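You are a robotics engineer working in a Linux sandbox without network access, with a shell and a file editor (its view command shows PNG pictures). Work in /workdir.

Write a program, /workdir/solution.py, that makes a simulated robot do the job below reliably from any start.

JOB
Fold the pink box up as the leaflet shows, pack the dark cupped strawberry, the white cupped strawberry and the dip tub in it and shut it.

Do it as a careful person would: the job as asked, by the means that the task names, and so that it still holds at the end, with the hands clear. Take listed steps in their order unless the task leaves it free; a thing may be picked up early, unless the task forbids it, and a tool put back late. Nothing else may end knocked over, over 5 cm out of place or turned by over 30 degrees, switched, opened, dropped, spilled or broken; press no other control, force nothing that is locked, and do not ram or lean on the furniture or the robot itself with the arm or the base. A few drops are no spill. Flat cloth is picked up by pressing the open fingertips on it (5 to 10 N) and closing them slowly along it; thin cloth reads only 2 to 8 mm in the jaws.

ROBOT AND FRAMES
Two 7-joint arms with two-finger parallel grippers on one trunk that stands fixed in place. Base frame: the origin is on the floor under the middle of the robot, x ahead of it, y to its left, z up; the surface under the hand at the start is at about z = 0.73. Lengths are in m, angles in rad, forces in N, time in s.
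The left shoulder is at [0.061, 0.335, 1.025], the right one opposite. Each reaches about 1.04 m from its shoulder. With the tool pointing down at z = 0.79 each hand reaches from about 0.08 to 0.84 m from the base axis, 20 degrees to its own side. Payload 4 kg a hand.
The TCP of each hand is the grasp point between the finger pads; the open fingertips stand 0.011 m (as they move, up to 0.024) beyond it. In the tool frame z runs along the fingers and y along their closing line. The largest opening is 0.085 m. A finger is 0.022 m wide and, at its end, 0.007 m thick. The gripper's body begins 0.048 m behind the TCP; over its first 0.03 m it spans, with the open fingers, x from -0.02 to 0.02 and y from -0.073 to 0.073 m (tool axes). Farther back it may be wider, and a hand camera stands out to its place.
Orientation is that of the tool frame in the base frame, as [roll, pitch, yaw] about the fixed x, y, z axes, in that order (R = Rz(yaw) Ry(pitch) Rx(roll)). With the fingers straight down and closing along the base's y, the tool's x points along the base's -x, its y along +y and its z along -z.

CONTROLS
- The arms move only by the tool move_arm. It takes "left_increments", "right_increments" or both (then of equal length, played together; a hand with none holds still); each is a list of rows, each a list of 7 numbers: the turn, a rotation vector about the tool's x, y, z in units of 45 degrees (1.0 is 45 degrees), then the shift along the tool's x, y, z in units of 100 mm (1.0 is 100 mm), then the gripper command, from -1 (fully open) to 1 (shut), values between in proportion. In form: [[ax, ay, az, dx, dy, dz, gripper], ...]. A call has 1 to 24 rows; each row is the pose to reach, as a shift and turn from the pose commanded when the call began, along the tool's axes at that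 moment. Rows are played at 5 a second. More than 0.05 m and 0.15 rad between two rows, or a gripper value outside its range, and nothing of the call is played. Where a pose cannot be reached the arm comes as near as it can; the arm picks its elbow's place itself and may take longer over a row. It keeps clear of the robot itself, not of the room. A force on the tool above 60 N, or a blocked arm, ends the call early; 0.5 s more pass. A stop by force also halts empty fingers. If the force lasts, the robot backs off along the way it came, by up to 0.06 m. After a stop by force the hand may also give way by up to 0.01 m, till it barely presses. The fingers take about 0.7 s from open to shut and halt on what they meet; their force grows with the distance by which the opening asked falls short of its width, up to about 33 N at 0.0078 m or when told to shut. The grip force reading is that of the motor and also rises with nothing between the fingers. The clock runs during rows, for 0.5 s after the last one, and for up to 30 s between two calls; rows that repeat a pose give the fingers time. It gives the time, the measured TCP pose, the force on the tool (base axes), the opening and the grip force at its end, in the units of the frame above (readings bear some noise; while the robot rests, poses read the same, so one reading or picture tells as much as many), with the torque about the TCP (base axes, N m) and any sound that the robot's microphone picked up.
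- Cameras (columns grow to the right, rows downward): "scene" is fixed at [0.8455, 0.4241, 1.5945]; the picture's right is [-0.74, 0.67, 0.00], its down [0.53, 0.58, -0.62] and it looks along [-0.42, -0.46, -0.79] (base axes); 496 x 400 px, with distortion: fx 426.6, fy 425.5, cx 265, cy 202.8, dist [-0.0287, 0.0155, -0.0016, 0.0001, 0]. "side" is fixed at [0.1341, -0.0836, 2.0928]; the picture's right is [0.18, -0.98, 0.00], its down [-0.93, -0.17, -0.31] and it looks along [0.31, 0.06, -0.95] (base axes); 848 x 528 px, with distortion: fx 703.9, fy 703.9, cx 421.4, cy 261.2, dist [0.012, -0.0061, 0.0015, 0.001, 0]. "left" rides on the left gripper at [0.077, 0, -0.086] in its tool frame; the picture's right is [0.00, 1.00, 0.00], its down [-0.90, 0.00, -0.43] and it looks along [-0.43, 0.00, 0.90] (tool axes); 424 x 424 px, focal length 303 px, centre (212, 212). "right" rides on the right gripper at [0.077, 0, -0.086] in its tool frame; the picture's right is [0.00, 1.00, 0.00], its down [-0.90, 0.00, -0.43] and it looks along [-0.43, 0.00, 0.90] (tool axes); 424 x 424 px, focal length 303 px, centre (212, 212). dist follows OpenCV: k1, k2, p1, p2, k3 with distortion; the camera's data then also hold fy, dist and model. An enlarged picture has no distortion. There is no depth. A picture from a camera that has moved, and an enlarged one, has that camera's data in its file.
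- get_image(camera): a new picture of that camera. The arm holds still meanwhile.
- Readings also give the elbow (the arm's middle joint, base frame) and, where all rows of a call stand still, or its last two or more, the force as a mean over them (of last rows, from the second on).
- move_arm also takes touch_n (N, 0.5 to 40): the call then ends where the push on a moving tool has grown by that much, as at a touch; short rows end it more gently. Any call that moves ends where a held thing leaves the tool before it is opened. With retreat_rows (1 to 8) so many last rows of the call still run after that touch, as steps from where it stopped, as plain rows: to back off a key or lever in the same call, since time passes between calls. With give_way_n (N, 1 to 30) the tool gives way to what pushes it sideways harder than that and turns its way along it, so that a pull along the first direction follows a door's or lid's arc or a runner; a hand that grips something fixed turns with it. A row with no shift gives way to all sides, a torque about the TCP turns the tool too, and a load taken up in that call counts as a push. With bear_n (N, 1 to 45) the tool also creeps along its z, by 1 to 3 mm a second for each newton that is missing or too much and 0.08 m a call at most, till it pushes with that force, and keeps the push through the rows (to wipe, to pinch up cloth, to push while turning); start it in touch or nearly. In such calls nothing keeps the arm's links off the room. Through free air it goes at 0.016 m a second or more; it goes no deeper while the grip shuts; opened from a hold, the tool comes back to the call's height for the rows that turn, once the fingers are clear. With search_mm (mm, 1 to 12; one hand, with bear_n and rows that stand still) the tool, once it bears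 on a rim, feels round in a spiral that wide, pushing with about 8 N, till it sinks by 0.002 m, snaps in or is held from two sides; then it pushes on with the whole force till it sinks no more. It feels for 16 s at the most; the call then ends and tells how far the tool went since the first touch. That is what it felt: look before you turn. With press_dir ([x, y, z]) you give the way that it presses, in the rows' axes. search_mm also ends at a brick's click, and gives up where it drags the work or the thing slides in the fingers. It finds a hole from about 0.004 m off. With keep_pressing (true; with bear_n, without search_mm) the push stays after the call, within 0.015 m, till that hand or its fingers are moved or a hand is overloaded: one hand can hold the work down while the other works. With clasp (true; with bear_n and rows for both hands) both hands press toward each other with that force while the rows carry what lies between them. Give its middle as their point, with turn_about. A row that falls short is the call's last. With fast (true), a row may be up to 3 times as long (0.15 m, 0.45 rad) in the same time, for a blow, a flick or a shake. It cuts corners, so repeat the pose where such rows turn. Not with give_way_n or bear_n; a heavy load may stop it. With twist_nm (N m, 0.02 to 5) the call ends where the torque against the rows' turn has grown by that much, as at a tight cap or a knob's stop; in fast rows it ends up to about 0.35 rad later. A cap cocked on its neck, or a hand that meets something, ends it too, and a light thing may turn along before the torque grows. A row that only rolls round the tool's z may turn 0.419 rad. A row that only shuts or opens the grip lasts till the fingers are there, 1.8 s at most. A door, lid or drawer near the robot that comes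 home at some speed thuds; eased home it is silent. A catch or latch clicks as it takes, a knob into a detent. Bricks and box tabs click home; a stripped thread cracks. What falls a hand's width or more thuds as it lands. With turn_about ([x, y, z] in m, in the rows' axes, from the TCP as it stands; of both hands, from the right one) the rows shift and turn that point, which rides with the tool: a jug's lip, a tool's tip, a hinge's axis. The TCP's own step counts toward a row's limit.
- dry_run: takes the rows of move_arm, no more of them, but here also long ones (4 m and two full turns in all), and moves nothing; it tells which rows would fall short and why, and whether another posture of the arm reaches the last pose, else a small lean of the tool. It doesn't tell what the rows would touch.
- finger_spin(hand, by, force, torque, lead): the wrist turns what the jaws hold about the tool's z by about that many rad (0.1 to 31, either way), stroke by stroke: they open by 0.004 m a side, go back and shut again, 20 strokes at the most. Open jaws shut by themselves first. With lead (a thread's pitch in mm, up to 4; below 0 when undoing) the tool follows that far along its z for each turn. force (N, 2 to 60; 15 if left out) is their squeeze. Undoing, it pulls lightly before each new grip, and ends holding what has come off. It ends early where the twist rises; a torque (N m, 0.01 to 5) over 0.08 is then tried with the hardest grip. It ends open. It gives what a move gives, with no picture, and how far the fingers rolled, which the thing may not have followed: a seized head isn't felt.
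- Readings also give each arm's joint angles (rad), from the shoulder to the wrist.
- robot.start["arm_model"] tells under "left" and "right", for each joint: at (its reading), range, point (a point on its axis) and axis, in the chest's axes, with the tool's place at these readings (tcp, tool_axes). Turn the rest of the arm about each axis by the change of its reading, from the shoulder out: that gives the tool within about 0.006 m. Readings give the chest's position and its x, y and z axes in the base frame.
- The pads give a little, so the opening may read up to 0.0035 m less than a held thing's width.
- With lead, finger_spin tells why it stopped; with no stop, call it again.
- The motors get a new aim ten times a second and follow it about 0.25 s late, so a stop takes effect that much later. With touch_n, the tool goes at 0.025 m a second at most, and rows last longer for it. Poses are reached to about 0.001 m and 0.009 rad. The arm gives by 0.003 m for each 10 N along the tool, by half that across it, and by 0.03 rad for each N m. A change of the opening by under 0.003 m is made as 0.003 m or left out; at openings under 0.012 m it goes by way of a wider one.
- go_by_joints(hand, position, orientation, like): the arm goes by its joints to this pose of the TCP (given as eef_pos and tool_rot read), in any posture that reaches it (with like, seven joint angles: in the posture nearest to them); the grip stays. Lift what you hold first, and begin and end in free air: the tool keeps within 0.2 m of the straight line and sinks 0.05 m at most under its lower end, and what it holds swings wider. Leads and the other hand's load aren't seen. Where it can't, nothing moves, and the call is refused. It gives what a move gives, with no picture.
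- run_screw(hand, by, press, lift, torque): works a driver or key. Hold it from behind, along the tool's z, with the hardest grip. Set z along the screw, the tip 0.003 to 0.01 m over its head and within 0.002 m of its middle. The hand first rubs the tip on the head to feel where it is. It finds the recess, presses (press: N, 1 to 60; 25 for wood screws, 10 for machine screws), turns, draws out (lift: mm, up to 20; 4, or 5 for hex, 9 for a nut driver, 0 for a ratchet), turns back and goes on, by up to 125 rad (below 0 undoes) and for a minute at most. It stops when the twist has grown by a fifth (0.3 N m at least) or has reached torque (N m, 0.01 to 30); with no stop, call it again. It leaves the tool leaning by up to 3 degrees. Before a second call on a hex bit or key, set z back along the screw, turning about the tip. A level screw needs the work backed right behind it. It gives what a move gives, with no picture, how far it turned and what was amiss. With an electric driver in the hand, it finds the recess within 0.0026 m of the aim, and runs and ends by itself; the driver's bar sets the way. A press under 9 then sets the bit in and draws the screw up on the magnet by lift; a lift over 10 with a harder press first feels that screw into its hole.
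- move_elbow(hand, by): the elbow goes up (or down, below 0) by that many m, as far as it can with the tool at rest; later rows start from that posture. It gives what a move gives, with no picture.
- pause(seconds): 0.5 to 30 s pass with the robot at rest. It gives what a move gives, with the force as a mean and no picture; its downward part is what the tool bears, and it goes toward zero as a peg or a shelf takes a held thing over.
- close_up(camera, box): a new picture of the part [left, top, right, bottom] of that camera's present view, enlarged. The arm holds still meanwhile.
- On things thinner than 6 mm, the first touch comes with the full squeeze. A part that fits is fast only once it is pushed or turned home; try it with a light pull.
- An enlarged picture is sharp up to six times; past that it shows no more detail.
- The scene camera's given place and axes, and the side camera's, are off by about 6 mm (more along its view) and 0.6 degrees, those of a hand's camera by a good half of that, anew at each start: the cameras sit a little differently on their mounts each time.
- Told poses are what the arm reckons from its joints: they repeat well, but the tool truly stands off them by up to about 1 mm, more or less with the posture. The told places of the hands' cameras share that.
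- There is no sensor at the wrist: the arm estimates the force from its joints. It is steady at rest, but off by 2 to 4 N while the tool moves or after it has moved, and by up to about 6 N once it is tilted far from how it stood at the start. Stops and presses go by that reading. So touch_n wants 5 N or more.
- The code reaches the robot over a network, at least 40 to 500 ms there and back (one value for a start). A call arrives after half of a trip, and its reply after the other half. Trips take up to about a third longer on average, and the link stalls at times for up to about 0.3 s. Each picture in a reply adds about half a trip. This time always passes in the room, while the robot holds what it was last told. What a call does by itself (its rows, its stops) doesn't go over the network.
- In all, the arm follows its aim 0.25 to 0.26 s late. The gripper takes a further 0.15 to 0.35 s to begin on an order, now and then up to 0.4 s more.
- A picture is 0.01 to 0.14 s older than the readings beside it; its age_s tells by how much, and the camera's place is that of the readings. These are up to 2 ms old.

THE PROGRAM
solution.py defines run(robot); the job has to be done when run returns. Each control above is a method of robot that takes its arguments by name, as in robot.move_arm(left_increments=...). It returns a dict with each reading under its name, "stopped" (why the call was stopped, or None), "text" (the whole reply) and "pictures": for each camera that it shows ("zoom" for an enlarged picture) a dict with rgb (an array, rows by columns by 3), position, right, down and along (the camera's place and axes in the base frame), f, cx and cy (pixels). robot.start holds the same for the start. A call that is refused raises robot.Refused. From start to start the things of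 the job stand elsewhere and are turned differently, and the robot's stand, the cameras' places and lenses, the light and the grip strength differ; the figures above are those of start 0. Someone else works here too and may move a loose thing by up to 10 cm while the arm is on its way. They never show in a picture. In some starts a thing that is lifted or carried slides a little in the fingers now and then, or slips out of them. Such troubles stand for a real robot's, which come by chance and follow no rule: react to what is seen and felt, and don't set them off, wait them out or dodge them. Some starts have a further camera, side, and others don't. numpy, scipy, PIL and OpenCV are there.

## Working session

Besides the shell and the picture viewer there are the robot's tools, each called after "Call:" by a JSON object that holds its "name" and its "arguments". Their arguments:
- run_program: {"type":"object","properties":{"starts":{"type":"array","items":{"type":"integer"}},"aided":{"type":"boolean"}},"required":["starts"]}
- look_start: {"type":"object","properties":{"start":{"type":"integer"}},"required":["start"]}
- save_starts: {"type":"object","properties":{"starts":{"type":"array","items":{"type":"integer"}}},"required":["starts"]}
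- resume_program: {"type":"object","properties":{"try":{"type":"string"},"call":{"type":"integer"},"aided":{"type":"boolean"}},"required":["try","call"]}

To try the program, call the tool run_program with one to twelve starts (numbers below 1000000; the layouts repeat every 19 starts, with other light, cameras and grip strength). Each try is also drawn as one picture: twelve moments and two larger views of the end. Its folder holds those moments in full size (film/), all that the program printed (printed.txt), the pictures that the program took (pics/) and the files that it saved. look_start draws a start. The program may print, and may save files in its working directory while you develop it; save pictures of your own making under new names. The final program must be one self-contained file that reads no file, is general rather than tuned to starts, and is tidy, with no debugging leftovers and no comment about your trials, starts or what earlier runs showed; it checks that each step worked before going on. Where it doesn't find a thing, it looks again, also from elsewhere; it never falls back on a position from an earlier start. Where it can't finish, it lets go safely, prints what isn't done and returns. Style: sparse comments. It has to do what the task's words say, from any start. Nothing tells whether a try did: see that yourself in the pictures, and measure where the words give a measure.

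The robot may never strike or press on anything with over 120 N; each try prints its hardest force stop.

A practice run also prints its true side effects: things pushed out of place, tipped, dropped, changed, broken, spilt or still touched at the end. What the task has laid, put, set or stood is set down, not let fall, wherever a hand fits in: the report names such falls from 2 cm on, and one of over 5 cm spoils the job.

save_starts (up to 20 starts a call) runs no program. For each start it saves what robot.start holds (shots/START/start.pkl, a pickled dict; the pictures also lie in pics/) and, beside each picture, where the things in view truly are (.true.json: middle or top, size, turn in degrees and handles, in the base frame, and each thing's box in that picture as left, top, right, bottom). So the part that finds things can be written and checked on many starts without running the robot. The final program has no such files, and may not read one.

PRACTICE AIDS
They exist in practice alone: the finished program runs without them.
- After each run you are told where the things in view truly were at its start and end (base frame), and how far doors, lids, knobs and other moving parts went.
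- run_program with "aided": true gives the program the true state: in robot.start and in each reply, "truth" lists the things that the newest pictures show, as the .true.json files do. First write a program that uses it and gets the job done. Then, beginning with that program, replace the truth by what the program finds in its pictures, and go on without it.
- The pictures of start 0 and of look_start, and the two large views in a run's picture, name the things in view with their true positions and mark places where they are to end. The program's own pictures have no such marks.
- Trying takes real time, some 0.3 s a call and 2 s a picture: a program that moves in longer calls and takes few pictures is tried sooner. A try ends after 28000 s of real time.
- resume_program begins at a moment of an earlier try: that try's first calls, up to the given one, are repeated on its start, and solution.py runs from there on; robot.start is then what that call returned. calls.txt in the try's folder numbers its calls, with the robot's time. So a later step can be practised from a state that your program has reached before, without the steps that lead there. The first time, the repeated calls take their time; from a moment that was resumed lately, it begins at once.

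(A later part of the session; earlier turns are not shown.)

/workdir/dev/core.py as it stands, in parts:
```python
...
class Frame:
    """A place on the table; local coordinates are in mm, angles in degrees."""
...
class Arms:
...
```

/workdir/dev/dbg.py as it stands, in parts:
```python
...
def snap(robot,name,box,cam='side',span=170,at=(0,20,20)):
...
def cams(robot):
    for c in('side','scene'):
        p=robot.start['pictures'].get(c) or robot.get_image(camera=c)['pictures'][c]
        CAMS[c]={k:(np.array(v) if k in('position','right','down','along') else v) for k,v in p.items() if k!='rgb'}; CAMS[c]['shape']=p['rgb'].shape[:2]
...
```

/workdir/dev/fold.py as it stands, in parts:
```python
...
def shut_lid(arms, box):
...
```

Call:
{"name": "resume_program", "arguments": {"try": "046_start0", "call": 218, "aided": true}}

```text
start 0: the program ran to its end; ended at 428 s after 21 calls; force stops 0; side effects: none; picture: runs/048_start0/film.png
truly, at the start (base frame, m): pink box middle [0.491, 0.044, 0.731], turned 12.0 degrees; dark cupped strawberry middle [0.613, -0.218, 0.752], turned 55.0 degrees; pink box inside top [0.491, 0.045, 0.733], turned 12.0 degrees; white cupped strawberry middle [0.573, -0.275, 0.752], turned 55.0 degrees; dip tub middle [0.533, -0.333, 0.749], turned -35.0 degrees; pink box back wall middle [0.47, 0.143, 0.731], turned to -0.0 degrees (shut 90.0, open 0.0); pink box left back ear middle [0.357, 0.118, 0.731], turned to 0.0 degrees (shut 90.0, open 0.0); pink box left side middle [0.377, 0.02, 0.731], turned to -0.0 degrees (shut 90.0, open 0.0); pink box lid middle [0.45, 0.237, 0.731], turned to 0.0 degrees (shut 90.0, open 0.0); pink box right back ear middle [0.584, 0.166, 0.731], turned to 0.0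 degrees (shut 90.0, open 0.0); pink box left lid wing middle [0.346, 0.218, 0.731], turned to 0.0 degrees (shut 90.0, open 0.0); pink box right side middle [0.605, 0.068, 0.731], turned to 0.0 degrees (shut 90.0, open 0.0); pink box front wall middle [0.512, -0.055, 0.731], turned to -0.0 degrees (shut 90.0, open 0.0); order tray middle [0.573, -0.276, 0.735], turned -35.0 degrees; pink box left front ear middle [0.399, -0.08, 0.731], turned to -0.0 degrees (shut 90.0, open 0.0); pink box right lid wing middle [0.553, 0.262, 0.731], turned to 0.0 degrees (shut 90.0, open 0.0)
truly, at the end (base frame, m): pink box middle [0.49, 0.039, 0.731], turned 9.0 degrees; dark cupped strawberry middle [0.543, 0.051, 0.751], turned 100.0 degrees; pink box inside top [0.49, 0.041, 0.733], turned 9.0 degrees; white cupped strawberry middle [0.436, 0.032, 0.751], turned 99.0 degrees; dip tub middle [0.492, 0.039, 0.748], turned 10.0 degrees; pink box right lid wing middle [0.575, 0.058, 0.792], turned to 89.0 degrees (shut 90.0, open 0.0); pink box left lid wing middle [0.403, 0.029, 0.792], turned to 87.8 degrees (shut 90.0, open 0.0); pink box right side middle [0.58, 0.054, 0.756], turned to 91.0 degrees (shut 90.0, open 0.0); pink box left side middle [0.4, 0.024, 0.756], turned to 89.9 degrees (shut 90.0, open 0.0); pink box right back ear middle [0.541, 0.122, 0.755], turned to 89.4 degrees (shut 90.0, open 0.0); pink box left back ear middle [0.415, 0.101, 0.756], turned to 89.3 degrees (shut 90.0, open 0.0); pink box lid middle [0.488, 0.054, 0.808], turned to 72.4 degrees (shut 90.0, open 0.0); pink box left front ear middle [0.441, -0.043, 0.756], turned to 89.6 degrees (shut 90.0, open 0.0); pink box lid flap middle [0.5, -0.019, 0.817], turned to 88.0 degrees (shut 90.0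, open 0.0); pink box back wall middle [0.477, 0.117, 0.756], turned to 85.1 degrees (shut 90.0, open 0.0); pink box wall top middle [0.502, -0.033, 0.781], turned to 89.7 degrees (shut 90.0, open 0.0)
truly, parts that move: pink box back wall turns from 90 (shut) to 0 (open) degrees: -0 at the start, -0 to 85.1 on the way, 85.1 at the end; pink box left back ear turns from 90 (shut) to 0 (open) degrees: 0 at the start, 0 to 105.2 on the way, 89.3 at the end; pink box left side turns from 90 (shut) to 0 (open) degrees: -0 at the start, -0 to 91.6 on the way, 89.9 at the end; pink box lid turns from 90 (shut) to 0 (open) degrees: 0 at the start, 0 to 72.4 on the way, 72.4 at the end; pink box right back ear turns from 90 (shut) to 0 (open) degrees: 0 at the start, 0 to 90 on the way, 89.4 at the end; pink box left lid wing turns from 90 (shut) to 0 (open) degrees: 0 at the start, 0 to 101 on the way, 87.8 at the end; pink box right side turns from 90 (shut) to 0 (open) degrees: 0 at the start, 0 to 91.4 on the way, 91 at the end; pink box front wall turns from 90 (shut) to 0 (open) degrees: -0 at the start, -0 to 89.4 on the way, 89.4 at the end
c bw=45 llw=48 l=16 lf=88 rlw=44 box [-0.4 -0.6] -0.1 [0]
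t0 bw=45 llw=48 l=16 lf=88 rlw=44 box [0.2 0.1] 0.2 [0]
     [-0.2 -0.7 -0.9] [123.6 185.4 131. ] [ 1.6 -0.2  0.2] [-125.9  186.   140.4]
t2 bw=43 llw=101 l=16 lf=88 rlw=96 box [-0.3  0.7] 0.5 [0]
     [ 4.8 -1.1 -2. ] [ 78.9 186.  130.9] [-5.6  2.2  0.8] [-81.6 186.6 140.2]
t3 bw=80 llw=97 l=31 lf=88 rlw=106 box [  2.8 -11.5] 0.8 [0]
     [3.7 0.9 2.7] [ 87.5  31.3 134.9] [-3.9  1.5  0.4] [-87.9  30.5 135.3]
t4 bw=79 llw=96 l=46 lf=88 rlw=109 box [  2.8 -11.3] 0.8 [0]
     [ 4.2 -0.2  6. ] [ 87.7  13.6 120. ] [-1.6 -0.4 -0.4] [-88.2  12.1 117.5]
t5 bw=78 llw=96 l=58 lf=88 rlw=108 box [  2.8 -11.3] 0.8 [0]
     [ 3.9 -1.7 10.3] [ 88.5   2.3 107.8] [-3.8  0.5  1.8] [-88.1   2.7 103.5]
t6 bw=83 llw=98 l=63 lf=88 rlw=108 box [  2.8 -11. ] 0.6 [0]
     [-2.4 -8.  22.2] [ 90.4 -11.   96.5] [2.8 0.5 6.9] [-88.7  -3.9  87.5]
   >> 419.7 stopped in row 2 (left hand): the held thing left the tool; the commanded pose is now the measured one
t7 bw=85 llw=88 l=72 lf=88 rlw=89 box [ 1.7 -2.6] -1.4 [0]
     [-1.2 -0.5  2.1] [95.2 -4.8 79.6] [0.4 1.2 0. ] [-96.7  -5.   82.1]
t8 bw=85 llw=88 l=72 lf=88 rlw=89 box [ 1.7 -2.6] -1.4 [0]
     [-0.1 -1.8 -1.8] [133.4   7.7  93.2] [ 0.2  0.2 -1.1] [-133.5    7.4  100.3]
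t9 bw=85 llw=88 l=72 lf=88 rlw=89 box [ 1.7 -2.6] -1.4 [0]
     [-0.2 -1.8 -1.7] [133.3   7.6  93.5] [ 0.5 -0.1 -0.9] [-133.5    7.4  100.3]
```

```bash
cd /workdir && cat dev/core.py
```

```text
import numpy as np
import cv2
from scipy.spatial.transform import Rotation

TABLE = 0.730
HANDS = ('left', 'right')
SHOULDER = {'left': np.array([0.061, 0.335, 1.025]), 'right': np.array([0.061, -0.335, 1.025])}
DOWN = np.diag([-1.0, 1.0, -1.0])


def vec(*a):
    return np.array(a, float)


def turn(x=0.0, y=0.0, z=0.0):
    return Rotation.from_rotvec([x, y, z], degrees=True).as_matrix()


def sind(a):
    return np.sin(np.radians(a))


def cosd(a):
    return np.cos(np.radians(a))


def reach(w):
    """How far the fingertips stand beyond the TCP at opening w (mm)."""
    return np.sqrt(57.15 ** 2 - (w / 2 - 5.3) ** 2) - 32.9


class Frame:
    """A place on the table; local coordinates are in mm, angles in degrees."""

    def __init__(self, x, y, yaw):
        self.x, self.y, self.yaw = x, y, yaw
        self.o, self.R = vec(x, y, TABLE), turn(z=yaw)

    def world(self, p):
        return self.o + np.asarray(p, float) @ self.R.T / 1000

    def local(self, p):
        return (np.asarray(p, float) - self.o) @ self.R * 1000

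    def pose(self, tip, head, lean=(0, 0), w=0.0, off=(0, 0)):
        """Tool pose with its camera toward head and its body leaning along lean. The point
        that lies off from the middle of the fingertips (local axes, upright) comes to tip."""
        tilt = self.R @ turn(-lean[1], lean[0])
        p = self.world(tip) - tilt @ vec(off[0], off[1], -reach(w)) / 1000
        return p, tilt @ turn(z=head - 180) @ DOWN, w


def in_reach(h, pose):
    """The pose, leaned about its fingertips toward the shoulder as far as the arm's length asks."""
    p, R, w = pose
    tip = p + R[:, 2] * reach(w) / 1000
    for _ in range(25):
        arm = p - R[:, 2] * 0.31 - SHOULDER[h]
        if np.linalg.norm(arm) < 0.705:
            break
        R = turn(*vec(arm[1], -arm[0], 0) / np.hypot(*arm[:2])) @ R
        p = tip - R[:, 2] * reach(w) / 1000
    return p, R, w


class Arms:
    def __init__(self, robot):
        self.robot, self.last, self.pressing = robot, robot.start, {}
        self.aim = {h: (*self.pose(h), self.opening(h)) for h in HANDS}

    def pose(self, h):
        return (np.array(self.last[h + '_eef_pos']),
                Rotation.from_euler('xyz', self.last[h + '_tool_rot']).as_matrix())

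    def opening(self, h):
        return self.last[h + '_opening'] * 1000

    def force(self, h):
        return np.array(self.last[h + '_contact_force'])

    def rows(self, h, way, step, spin):
        p, R, w = self.aim[h]
        out = []
        for p1, R1, w1 in way:
            rv = Rotation.from_matrix(R.T @ R1).as_rotvec()
            n = int(np.ceil(max(np.linalg.norm(p1 - p) * 1000 / step, np.linalg.norm(rv) / spin, 1) - 1e-6))
            out += [(p + (p1 - p) * t, R @ Rotation.from_rotvec(rv * t).as_matrix(), w + (w1 - w) * t)
                    for t in np.arange(1, n + 1) / n]
            p, R, w = p1, R1, w1
        return out

    def move(self, step=30, spin=0.145, **args):
        """Takes each named hand through its list of poses; False if the move was stopped."""
        ways = {h: self.rows(h, args.pop(h), step, spin) for h in HANDS if h in args}
        n = max(map(len, ways.values()))
        for i in range(0, n, 24):
            part = {h: (way + way[-1:] * n)[i:min(i + 24, n)] for h, way in ways.items()}
            for h, way in part.items():
                p0, R0, _ = self.aim[h]
                args[h + '_increments'] = [
                    np.r_[Rotation.from_matrix(R0.T @ R).as_rotvec(degrees=True) / 45, R0.T @ (p - p0) * 10,
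                          np.clip(1 - 2 * w / 85, -1, 1)].tolist() for p, R, w in way]
            self.last = self.robot.move_arm(**args)
            self.note()
            short = 'out of reach' in self.last['text']
            self.aim.update({h: way[-1] for h, way in part.items()})
            if self.last['stopped'] or short:
                pressing = {h: [self.aim[h]] * 2 for h in self.pressing if h not in ways}
                self.aim = {h: (*self.pose(h), self.aim[h][2]) for h in HANDS}
                if pressing:
                    self.move(step=10, **pressing)
                return False
        return True

    def wait(self, seconds):
        self.last = self.robot.pause(seconds=seconds)

    def note(self):
        pass

    def heading(self, h, R):
        """The camera's heading, counted on the wrist's free range."""
        head = np.degrees(np.arctan2(R[1, 0] + R[0, 1], R[0, 0] - R[1, 1]))
        low = 145 if h == 'left' else 170
        return (head - low) % 360 + low

    def route(self, h, goal, height):
        """Poses that lead up to a height, across (turning the free way round) and down to goal."""
        p0, R0, w0 = self.aim[h]
        p1, R1, w1 = goal
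        h0, h1 = self.heading(h, R0), self.heading(h, R1)
        tilt0, tilt1 = (Rotation.from_matrix(R @ DOWN.T @ turn(z=180 - a)).as_rotvec() for R, a in ((R0, h0), (R1, h1)))
        a, b = (vec(p[0], p[1], max(p[2], TABLE + height / 1000)) for p in (p0, p1))
        n = int(max(abs(h1 - h0) / 8, np.linalg.norm(b - a) / 0.045, np.linalg.norm(tilt1 - tilt0) / 0.1)) + 1
        way = [(a, R0, w0)] if a[2] > p0[2] + 0.002 else []
        for t in np.arange(1, n + 1) / n:
            R = Rotation.from_rotvec(tilt0 + (tilt1 - tilt0) * t).as_matrix() @ turn(z=h0 + (h1 - h0) * t - 180) @ DOWN
            way.append((a + (b - a) * t, R, w1))
        return way + [goal, goal]

    def go(self, height=110, **goals):
        done = self.move(step=48, **{h: self.route(h, g, height) for h, g in goals.items()})
        for h in goals:
            if np.linalg.norm(self.pose(h)[0] - self.aim[h][0]) > 0.0018:
                print('trim', h, (self.pose(h)[0] - self.aim[h][0]) * 1000)
                self.wait(0.5)
                self.aim[h] = (self.pose(h)[0], *self.aim[h][1:])
        return done
```

```bash
cd /workdir && cat dev/fold.py && cat dev/dbg.py && cat dev/x.py && cat dev/b.sh && cat dev/vis.py
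```

```text
def hold(arms, box, h, at, head, lean, z=3.0, press=27.0, brace=(0, 0)):
    """Presses the shut fingertips on the card, with a sideways force of brace (N) on it."""
    z += 9 * sind(np.hypot(*lean))
    tip = vec(at[0], at[1], z)
    arms.go(**{h: box.pose(tip + (0, 0, 12), head, lean)})
    back = box.local(SHOULDER[h])[:2] - tip[:2]
    shift = vec(*back / np.linalg.norm(back) * 0.2 * press, -press)
    arms.move(step=6, **{h: [box.pose(tip, head, lean), box.pose(tip + shift, head, lean)]})
    shift[:2] += np.clip(((box.R.T @ arms.force(h))[:2] + brace) * 0.5, -5, 5)
    arms.move(**{h: [box.pose(tip + shift, head, lean)] * 2})
    arms.pressing[h] = box.pose(tip, head, lean)
    print('hold', box.R.T @ arms.force(h), tip_of(arms, box, h))


def let_go(arms, box, h):
    p, R, w = arms.pressing.pop(h)
    arms.move(step=8, **{h: [(p, R, w), (p, R, w), (p + (0, 0, 0.012), R, w)]})


def raise_panel(arms, box, h, hinge, out, length, head, angle, push=9.0):
    """Lifts a flat panel by friction on its edge, takes it anew from below and bends it to angle."""
    hinge, out = vec(*hinge), vec(*out)

    def pad(r, z, w=45.0):
        return box.pose((*(hinge + out * r), z), head, out * 4.5, w, out * w / 2)

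    arms.go(**{h: pad(length + 5, 12, 75)})
    low = -1.3
    arms.move(step=4, **{h: [pad(length + 4, low + 0.6, 75), pad(length + 1, low, 75)] + [pad(length - 4, low, 75)] * 2})
    edge = (tip_of(arms, box, h)[:2] - hinge) @ out + 37.5
    print('edge', round(edge, 1), box.R.T @ arms.force(h), tip_of(arms, box, h))
    way = [pad(edge - push / 2, low, 75), pad(edge - push, low, 75)]
    for a in np.r_[0:30:3, 30:56:5]:
        r = edge - push * np.interp(a, (20, 50), (1, 0.5))
        way.append(pad(r * cosd(a), low + r * sind(a), 75))
    arms.move(**{h: way})
    print('lifted', box.R.T @ arms.force(h), tip_of(arms, box, h))
    depth = 11
    way = [pad(length * cosd(30) + 2, length * sind(50), 70), pad(length + 3, length * sind(35), 62), pad(length + 3, 2, 55)]
    way += [pad(length * cosd(a) + 1.5 * sind(a), max(2, length * sind(a) + 1.5 - depth)) for a in range(18, 91, 8)]
    r = length - depth
    over = [pad(r * cosd(a) + 1.5 * sind(a), r * sind(a) + 1.5 - 1.5 * cosd(a)) for a in np.linspace(90, angle, int(angle - 70) // 11)[1:]]
    arms.move(step=12, **{h: way + over})
    arms.wait(5 if angle > 120 else 0.5)
    print('bent', box.R.T @ arms.force(h), tip_of(arms, box, h))
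    arms.move(**{h: over[-2::-2] + [pad(10, r + 2), pad(14, length + 12)]})


def turn_ear(arms, box, h, su, sv, head, angle=158):
    """Sweeps the shut fingers round an ear's upright hinge."""
    def at(a, z=10, r=40.0):
        along, normal = vec(-su * sind(a), sv * cosd(a)), vec(su * cosd(a), sv * sind(a))
        half = 7 * abs(normal[0]) + 11 * abs(normal[1])
        tip = vec(su * 92.5, sv * 73.2) + along * r + normal * (half + 1.5)
        return in_reach(h, box.pose((*tip, z), head, normal * np.interp(a, (70, 110), (0, 12))))

    arms.go(**{h: at(-75, 60)})
    assert arms.move(touch_n=10, **{h: [at(-75)]})
    arms.move(step=16, **{h: [at(a) for a in np.linspace(-55, angle, 18)]})
    arms.wait(3)
    arms.move(step=16, **{h: [at(a) for a in np.linspace(angle, 75, 5)[1:]] + [at(75, 62)]})


def nudge_side(arms, box, h, su, v, head):
    def at(u, z):
        return in_reach(h, box.pose((su * u, v, z), head))

    arms.go(70, **{h: at(116, 60)})
    arms.move(step=10, **{h: [at(116, 34), at(101, 34), at(96, 34), at(96, 34), at(96, 34), at(110, 36), at(112, 62)]})


def raise_front(arms, box, h, head, u=0.0):
    out, length, low = vec(0, -1), 103.5, -1.3

    def pad(r, z, tilt, w=82.0):
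        return box.pose((u, -76.5 - r, z + 7 * sind(tilt) - 0.6), head, out * tilt, w, out * w / 2)

    def arc(top, overlap, tilt, push=5.0):
        way = [pad(edge + 4, low + 0.6, tilt), pad(edge + 1, low, tilt), pad(edge - push, low, tilt)]
        for a in np.r_[0:15:2, 15:top + 1:4]:
            r = edge - push * np.interp(a, (40, 85), (1, 0))
            way.append(pad(r * cosd(a), low + max(0, r * sind(a) - overlap), tilt, np.interp(a, (50, 85), (82, 45))))
        return way

    arms.go(**{h: pad(length + 4, 20, 3.5)})
    arms.move(step=5, **{h: [pad(length + 3, low + 0.6, 3.5), pad(length + 1, low, 3.5)] + [pad(length - 5, low, 3.5)] * 2})
    edge = -76.5 - tip_of(arms, box, h)[1] + 41
    print('edge', edge, box.R.T @ arms.force(h), tip_of(arms, box, h))
    arms.move(step=8, **{h: arc(35, 0, 3.5)[2:] + [pad(edge + 4, 45, 6), pad(edge + 4, 12, 6)]})
    snap(arms.robot, 'f1', box, 'scene')
    arms.move(step=8, **{h: arc(47, 1, 6)})
    snap(arms.robot, 'f2', box, 'scene')
    arms.move(step=16, **{h: [pad(edge * cosd(35) + 6, 66, 8), pad(edge + 4, 35, 8), pad(edge + 4, 10, 8)]})
    snap(arms.robot, 'f3', box, 'scene')
    way = arc(91, 10, 8)
    arms.move(step=10, **{h: way})
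    snap(arms.robot, 'f4', box, 'scene')
    arms.wait(2)
    arms.move(step=16, **{h: [pad(r, z, 8, 45) for r, z in ((30, 92), (60, 88), (90, 88))]})
    snap(arms.robot, 'f5', box, 'scene')


def roll_front(arms, box, h, head):
    def inner(v, z, w=0.0):
        return box.pose((0, v, z), head, w=w, off=(0, w / 2))

    def outer(w, z=3.5):
        return box.pose((0, -78, z), head, w=w, off=(0, -w / 2))

    arms.move(step=16, **{h: [inner(-179, 90), inner(-179, 52)]})
    way = [inner(-85 - 103.5 * cosd(a), max(52, 103.5 * sind(a) - 19)) for a in range(35, 91, 5)]
    way += [inner(-85 + 45 * sind(a), 56 + 29 * cosd(a)) for a in range(10, 91, 10)]
    arms.move(step=16, **{h: way})
    arms.move(step=3, **{h: [inner(-40, 56, 48)]})
    arms.move(step=4, **{h: [inner(-41, 42, 48), inner(-43, 32, 44), inner(-45, 24, 40), inner(-47, 13, 38), inner(-48, 3.5, 36)]})
    arms.move(step=1.5, **{h: [outer(28), outer(18), outer(8)]})
    arms.move(**{h: [(*outer(9)[:2], 0)]})
    arms.move(**{h: [(*outer(9)[:2], 8)]})
    arms.move(**{h: [(*outer(9)[:2], 20)]})
    arms.move(step=10, **{h: [(*outer(9, 70)[:2], 20)]})
    arms.go(70, **{h: box.pose((0, -72, 62), head)})
    arms.move(step=4, **{h: [box.pose((0, -72, 38), head)]})
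    arms.move(step=8, **{h: [box.pose((0, -72, 70), head)]})


def behind_lid(box, wall, lid, lean, overlap=22):
    """Pose of the shut fingers behind the lid's far end, for these angles of its two creases."""
    slope = wall + lid
    end = vec(76.5 + 49.3 * cosd(wall) + 143.2 * cosd(slope), 1.5 + 49.3 * sind(wall) + 143.2 * sind(slope))
    m = min(lean, 90 - slope)
    tip = end + 1.5 * vec(sind(slope), -cosd(slope)) - overlap * vec(sind(m), cosd(m))
    tip[1] = max(tip[1], 4 + 22 * sind(lean))
    return box.pose((0, *tip), 90, (0, lean), off=(0, -11 if slope < 180 - lean else 11))


def raise_lid(arms, box, h):
    def grip(a, w, depth=12):
        lean = a + 11
        at = vec(76.5 + 192.5 * cosd(a), 1.5 + 192.5 * sind(a)) + depth * vec(-sind(lean), cosd(lean))
        return box.pose((0, *at), 360, (0, -lean), w)

    def show(n):
        snap(arms.robot, n, box, 'scene', 200, (0, 100, 60)); print(box.R.T @ arms.force(h), tip_of(arms, box, h))

    arms.go(**{h: grip(0, 40, 50)})
    arms.move(step=10, **{h: [grip(0, 40)] * 2})
    arms.move(step=4, **{h: [grip(0, 0)] * 3})
    arms.move(step=12, **{h: [grip(a, 0) for a in range(3, 43, 3)]})
    arms.wait(2)
    arms.move(step=12, **{h: [grip(a, 0) for a in range(38, 21, -4)]})
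    arms.move(**{h: [grip(22, 30)]})
    arms.move(step=15, **{h: [grip(22, 30, 60)]})
    arms.go(150, **{h: box.pose((0, 285, 20), 90, (0, 35), off=(0, -11))})
    arms.move(step=14, **{h: [behind_lid(box, a, 8, np.interp(a, (10, 50, 90), (35, 20, 10))) for a in range(2, 91, 4)]})
    arms.move(step=12, **{h: [behind_lid(box, 90, a, 10) for a in range(12, 37, 4)]})
    arms.wait(4)
    way = [behind_lid(box, 90 - a, 36 - a / 2, 10) for a in range(8, 49, 8)]
    arms.move(step=20, **{h: way + [box.pose((0, 250, 200), 90, (0, 10))] * 2})
    show('l4')


def on_lid(wall, lid, s, d=0.0):
    """(v, z) of the point s along the lid from its crease and d below its middle plane."""
    slope = wall + lid
    return vec(76.5 + 49.3 * cosd(wall) + s * cosd(slope) - d * sind(slope), 1.5 + 49.3 * sind(wall) + s * sind(slope) + d * cosd(slope))


def tuck_wings(arms, box):
    def at(wall, lid, u, w, d=24.0):
        v, z = on_lid(wall, lid, 102, d)
        poses = {}
        for h, su, lean in (('left', 1, 8), ('right', -1, -8)):
            corner = vec(su * sind(20), -cosd(20)) * w / 2 - vec(su * cosd(20), sind(20)) * 11
            poses[h] = box.pose((su * u, v, z), 360 + su * 20, (su * 14, lean), w, corner)
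        return poses

    def move(poses, **args):
        return arms.move(**{h: [p[h] for p in poses] for h in HANDS}, **args)

    def show(n):
        snap(arms.robot, n, box, 'scene', 170, (0, 40, 70)); print('    ', *[x for h in HANDS for x in (box.R.T @ arms.force(h), tip_of(arms, box, h))])

    arms.go(250, **at(45, 16, 128, 80, 18)); show('t0')
    move([at(45, 16, 81, 80, 18)] * 2, step=5); show('t2')
    move([at(a, 16 + (a - 45) / 6, 81, np.interp(a, (45, 60, 80), (70, 46, 29))) for a in range(50, 91, 5)], step=12); show('t3')
    move([at(90, a, 81, 29, 22) for a in range(26, 39, 4)], step=10); show('t4')
    move([at(90, a, 81, 29, 20) for a in range(42, 51, 4)], step=10); show('t5')
    move([at(90, a, 81 + (a - 50) / 3, 29, 20 - (a - 50) / 2) for a in range(54, 67, 4)], step=10); show('t6')
    move([at(90, 66, 91, 29, 12)] * 2, step=6); show('t7')
    move([at(90, 56, 100, 40, 12), at(90, 56, 130, 40, 12)], step=6); show('t8')
    arms.wait(5); show('t9')


def shut_lid(arms, box):
    def show(n):
        snap(arms.robot, n, box, 'scene', 150, (0, 20, 60)); print('    ', *[x for h in HANDS for x in (box.R.T @ arms.force(h), tip_of(arms, box, h))])

    def top(lid, deep=0.0):
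        return box.pose((0, *on_lid(90, lid, 105, deep - 1.5 - 22 * max(0, sind(lid - 70)))), 90, (0, 20), off=(0, -11))

    def front(v, z=58):
        return box.pose((0, v, z), 270, (0, -30), off=(0, 11))

    arms.go(190, left=top(50), right=front(-105)); show('s0')
    arms.move(step=5, left=[top(a) for a in (55, 60, 64, 68, 68)]); show('s1')
    arms.move(step=5, right=[front(-75), front(-61), front(-61)]); show('s2')
    arms.move(step=5, left=[top(a) for a in (72, 75, 78, 78)]); show('s3')
    arms.move(step=8, right=[front(-100)]); show('s4')
    arms.move(step=5, left=[top(a) for a in (82, 86, 90, 90)]); show('s5')
    arms.move(step=3, left=[top(90, 5)] * 3); show('s6')
    arms.move(step=4, left=[top(90, -6), top(90, -12)]); show('s7')
    arms.move(step=15, left=[top(90, -100)]); show('s8')
    arms.wait(20); show('s9')


def pack(arms, box, item, head, u, z, width):
    h = 'right'

    def at(frame, p, head, w):
        return (*frame.pose(p, head, w=44)[:2], w)

    arms.go(120, right=at(item, (0, 0, 60), head, 58))
    arms.move(step=10, right=[at(item, (0, 0, z), head, 58)] * 2)
    arms.move(right=[at(item, (0, 0, z), head, width - 4)])
    arms.go(125, right=at(box, (u, 2, z + 12), 360, width - 4))
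    arms.move(step=4, right=[at(box, (u, 2, z - 1), 360, width - 4)] * 2)
    arms.move(right=[at(box, (u, 2, z - 1), 360, 56)])
    arms.move(step=15, right=[at(box, (u, 2, 90), 360, 56)])

import pickle
from PIL import Image
np.set_printoptions(precision=1, suppress=True, linewidth=170)
KNOWN=('stops so far','time','left','right','chest')
def _note(self):
    for l in self.last['text'].split('\n'):
        if not l.startswith(KNOWN): print('   >>',self.last['time'],l[:200])
Arms.note=_note
PIV={'pink box back wall':(0,76.5),'pink box front wall':(0,-76.5),'pink box left side':(-91.5,0),'pink box right side':(91.5,0)}
def true_box(truth,prev=None):
    A=[];Bq=[]
    th={t['name']:t for t in truth}
    for n,q in PIV.items():
        if n in th: A.append(q); Bq.append(th[n]['pivot'][:2])
    if 'pink box' in th: A.append((0,0)); Bq.append(th['pink box']['centre'][:2])
    ax=[np.degrees(np.arctan2(th[n]['axis'][1],th[n]['axis'][0])) for n in('pink box back wall','pink box lid','pink box lid flap') if n in th]
    for n,q in (('pink box lid',125.8),('pink box lid flap',269)):
        if n in th and abs(th[n]['pivot'][2]-0.7315)<0.002: A.append((0,q)); Bq.append(th[n]['pivot'][:2])
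    if len(A)<2: print('no truth'); return prev
    A=np.array(A)/1000;Bq=np.array(Bq); a=A-A.mean(0); b=Bq-Bq.mean(0)
    yaw=np.arctan2((a[:,0]*b[:,1]-a[:,1]*b[:,0]).sum(),(a*b).sum())
    c=Bq.mean(0)-turn(z=np.degrees(yaw))[:2,:2]@A.mean(0)
    return Frame(c[0],c[1],np.degrees(yaw))
def snap(robot,name,box,cam='side',span=170,at=(0,20,20)):
    p=robot.start['pictures'].get(cam) if 'side' in robot.start['pictures'] else None
    c=CAMS[cam]; q=box.world(at)-c['position']; z=q@c['along']; x=c['f']*(q@c['right'])/z+c['cx']; y=c['f']*(q@c['down'])/z+c['cy']; s=c['f']*span/1000/z
    H,W=c['shape']
    r=robot.close_up(camera=cam,box=[int(max(0,x-s*1.3)),int(max(0,y-s*.8)),int(min(W,x+s*1.3)),int(min(H,y+s*.8))])
    Image.fromarray(r['pictures']['zoom']['rgb']).save(name+'.png')
    if 'truth' not in r: return box
    nb=true_box(r['truth'],box)
    th={t['name']:t for t in r['truth']}
    if 'pink box lid' in th and 'pink box back wall' not in th:
        q=nb.local(th['pink box lid']['pivot']); r['truth'].append({'name':'pink box back wall','now':np.degrees(np.arctan2(q[2]-1.5,q[1]-76.5))})
    print(name,' '.join(f"{''.join(w[0] for w in t['name'][9:].split())}={t['now']:.0f}" for t in sorted(r['truth'],key=lambda t:t['name']) if abs(t.get('now',0))>1.5 and t['name'][9:] not in HIDE),'box',box.local(nb.o)[:2],round(nb.yaw-box.yaw,1),[t['tilt'] for t in r['truth'] if t['name']=='pink box'])
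    global TRUTH; TRUTH=r['truth']
    return nb
CAMS={}
def cams(robot):
    for c in('side','scene'):
        p=robot.start['pictures'].get(c) or robot.get_image(camera=c)['pictures'][c]
        CAMS[c]={k:(np.array(v) if k in('position','right','down','along') else v) for k,v in p.items() if k!='rgb'}; CAMS[c]['shape']=p['rgb'].shape[:2]
def tip_of(arms,box,h,off=(0,0)):
    p,R=arms.pose(h); return box.local(p+R[:,2]*reach(arms.opening(h))/1000)+vec(*off,0)
HIDE=()
HIDE=('front wall','inner wall','wall top','left front ear','right front ear','left side','right side','left back ear','right back ear')
def run(robot):
    cams(robot)
    arms=Arms(robot); box=snap(robot,'c',Frame(0.488,0.042,11),'scene')
    tuck_wings(arms,box)
cd /workdir; cat dev/core.py dev/fold.py dev/dbg.py dev/x.py > solution.py; python3 -m py_compile solution.py; date +%T
import numpy as np, cv2, pickle
from PIL import Image
def project(cam,P):
    P=np.asarray(P,float); d=P-np.array(cam['position'])
    z=d@np.array(cam['along']); x=d@np.array(cam['right'])/z; y=d@np.array(cam['down'])/z
    if cam.get('dist') is not None:
        k1,k2,p1,p2,k3=cam['dist']; r=x*x+y*y; s=1+r*(k1+r*(k2+r*k3))
        x,y=x*s+2*p1*x*y+p2*(r+2*x*x), y*s+p1*(r+2*y*y)+2*p2*x*y
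    return np.stack([cam['f']*x+cam['cx'],cam.get('fy',cam['f'])*y+cam['cy']],-1)
def rect(cam,c,yaw,z,ur,vr,res):
    u,v=np.meshgrid(np.arange(ur[0],ur[1],res),np.arange(vr[0],vr[1],res),indexing='ij')
    cs,sn=np.cos(yaw),np.sin(yaw)
    P=np.stack([c[0]+cs*u-sn*v,c[1]+sn*u+cs*v,0*u+z],-1)
    q=project(cam,P).astype(np.float32)-0.5
    return cv2.remap(cam['rgb'],q[...,0],q[...,1],cv2.INTER_CUBIC)
```

```bash
cd /workdir && tail -5 runs/048_start0/calls.txt && cat runs/048_start0/printed.txt | tail -40 && cat > dev/x.py <<'EOF'
HIDE=('front wall','inner wall','wall top','left front ear','right front ear','left side','right side')
def run(robot):
    cams(robot)
    arms=Arms(robot); box=snap(robot,'c',Frame(0.490,0.039,9.4),'scene')
    shut_lid(arms,box)
EOF
sh dev/b.sh
```

```text
235 419.7 s close_up
236 422.3 s move_arm
237 422.3 s close_up
238 428.1 s pause
239 428.2 s close_up
c bw=45 llw=48 l=16 lf=88 rlw=44 box [-0.4 -0.6] -0.1 [0]
t0 bw=45 llw=48 l=16 lf=88 rlw=44 box [0.2 0.1] 0.2 [0]
     [-0.2 -0.7 -0.9] [123.6 185.4 131. ] [ 1.6 -0.2  0.2] [-125.9  186.   140.4]
t2 bw=43 llw=101 l=16 lf=88 rlw=96 box [-0.3  0.7] 0.5 [0]
     [ 4.8 -1.1 -2. ] [ 78.9 186.  130.9] [-5.6  2.2  0.8] [-81.6 186.6 140.2]
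t3 bw=80 llw=97 l=31 lf=88 rlw=106 box [  2.8 -11.5] 0.8 [0]
     [3.7 0.9 2.7] [ 87.5  31.3 134.9] [-3.9  1.5  0.4] [-87.9  30.5 135.3]
t4 bw=79 llw=96 l=46 lf=88 rlw=109 box [  2.8 -11.3] 0.8 [0]
     [ 4.2 -0.2  6. ] [ 87.7  13.6 120. ] [-1.6 -0.4 -0.4] [-88.2  12.1 117.5]
t5 bw=78 llw=96 l=58 lf=88 rlw=108 box [  2.8 -11.3] 0.8 [0]
     [ 3.9 -1.7 10.3] [ 88.5   2.3 107.8] [-3.8  0.5  1.8] [-88.1   2.7 103.5]
t6 bw=83 llw=98 l=63 lf=88 rlw=108 box [  2.8 -11. ] 0.6 [0]
     [-2.4 -8.  22.2] [ 90.4 -11.   96.5] [2.8 0.5 6.9] [-88.7  -3.9  87.5]
   >> 419.7 stopped in row 2 (left hand): the held thing left the tool; the commanded pose is now the measured one
t7 bw=85 llw=88 l=72 lf=88 rlw=89 box [ 1.7 -2.6] -1.4 [0]
     [-1.2 -0.5  2.1] [95.2 -4.8 79.6] [0.4 1.2 0. ] [-96.7  -5.   82.1]
t8 bw=85 llw=88 l=72 lf=88 rlw=89 box [ 1.7 -2.6] -1.4 [0]
     [-0.1 -1.8 -1.8] [133.4   7.7  93.2] [ 0.2  0.2 -1.1] [-133.5    7.4  100.3]
t9 bw=85 llw=88 l=72 lf=88 rlw=89 box [ 1.7 -2.6] -1.4 [0]
     [-0.2 -1.8 -1.7] [133.3   7.6  93.5] [ 0.5 -0.1 -0.9] [-133.5    7.4  100.3]
02:03:47
```

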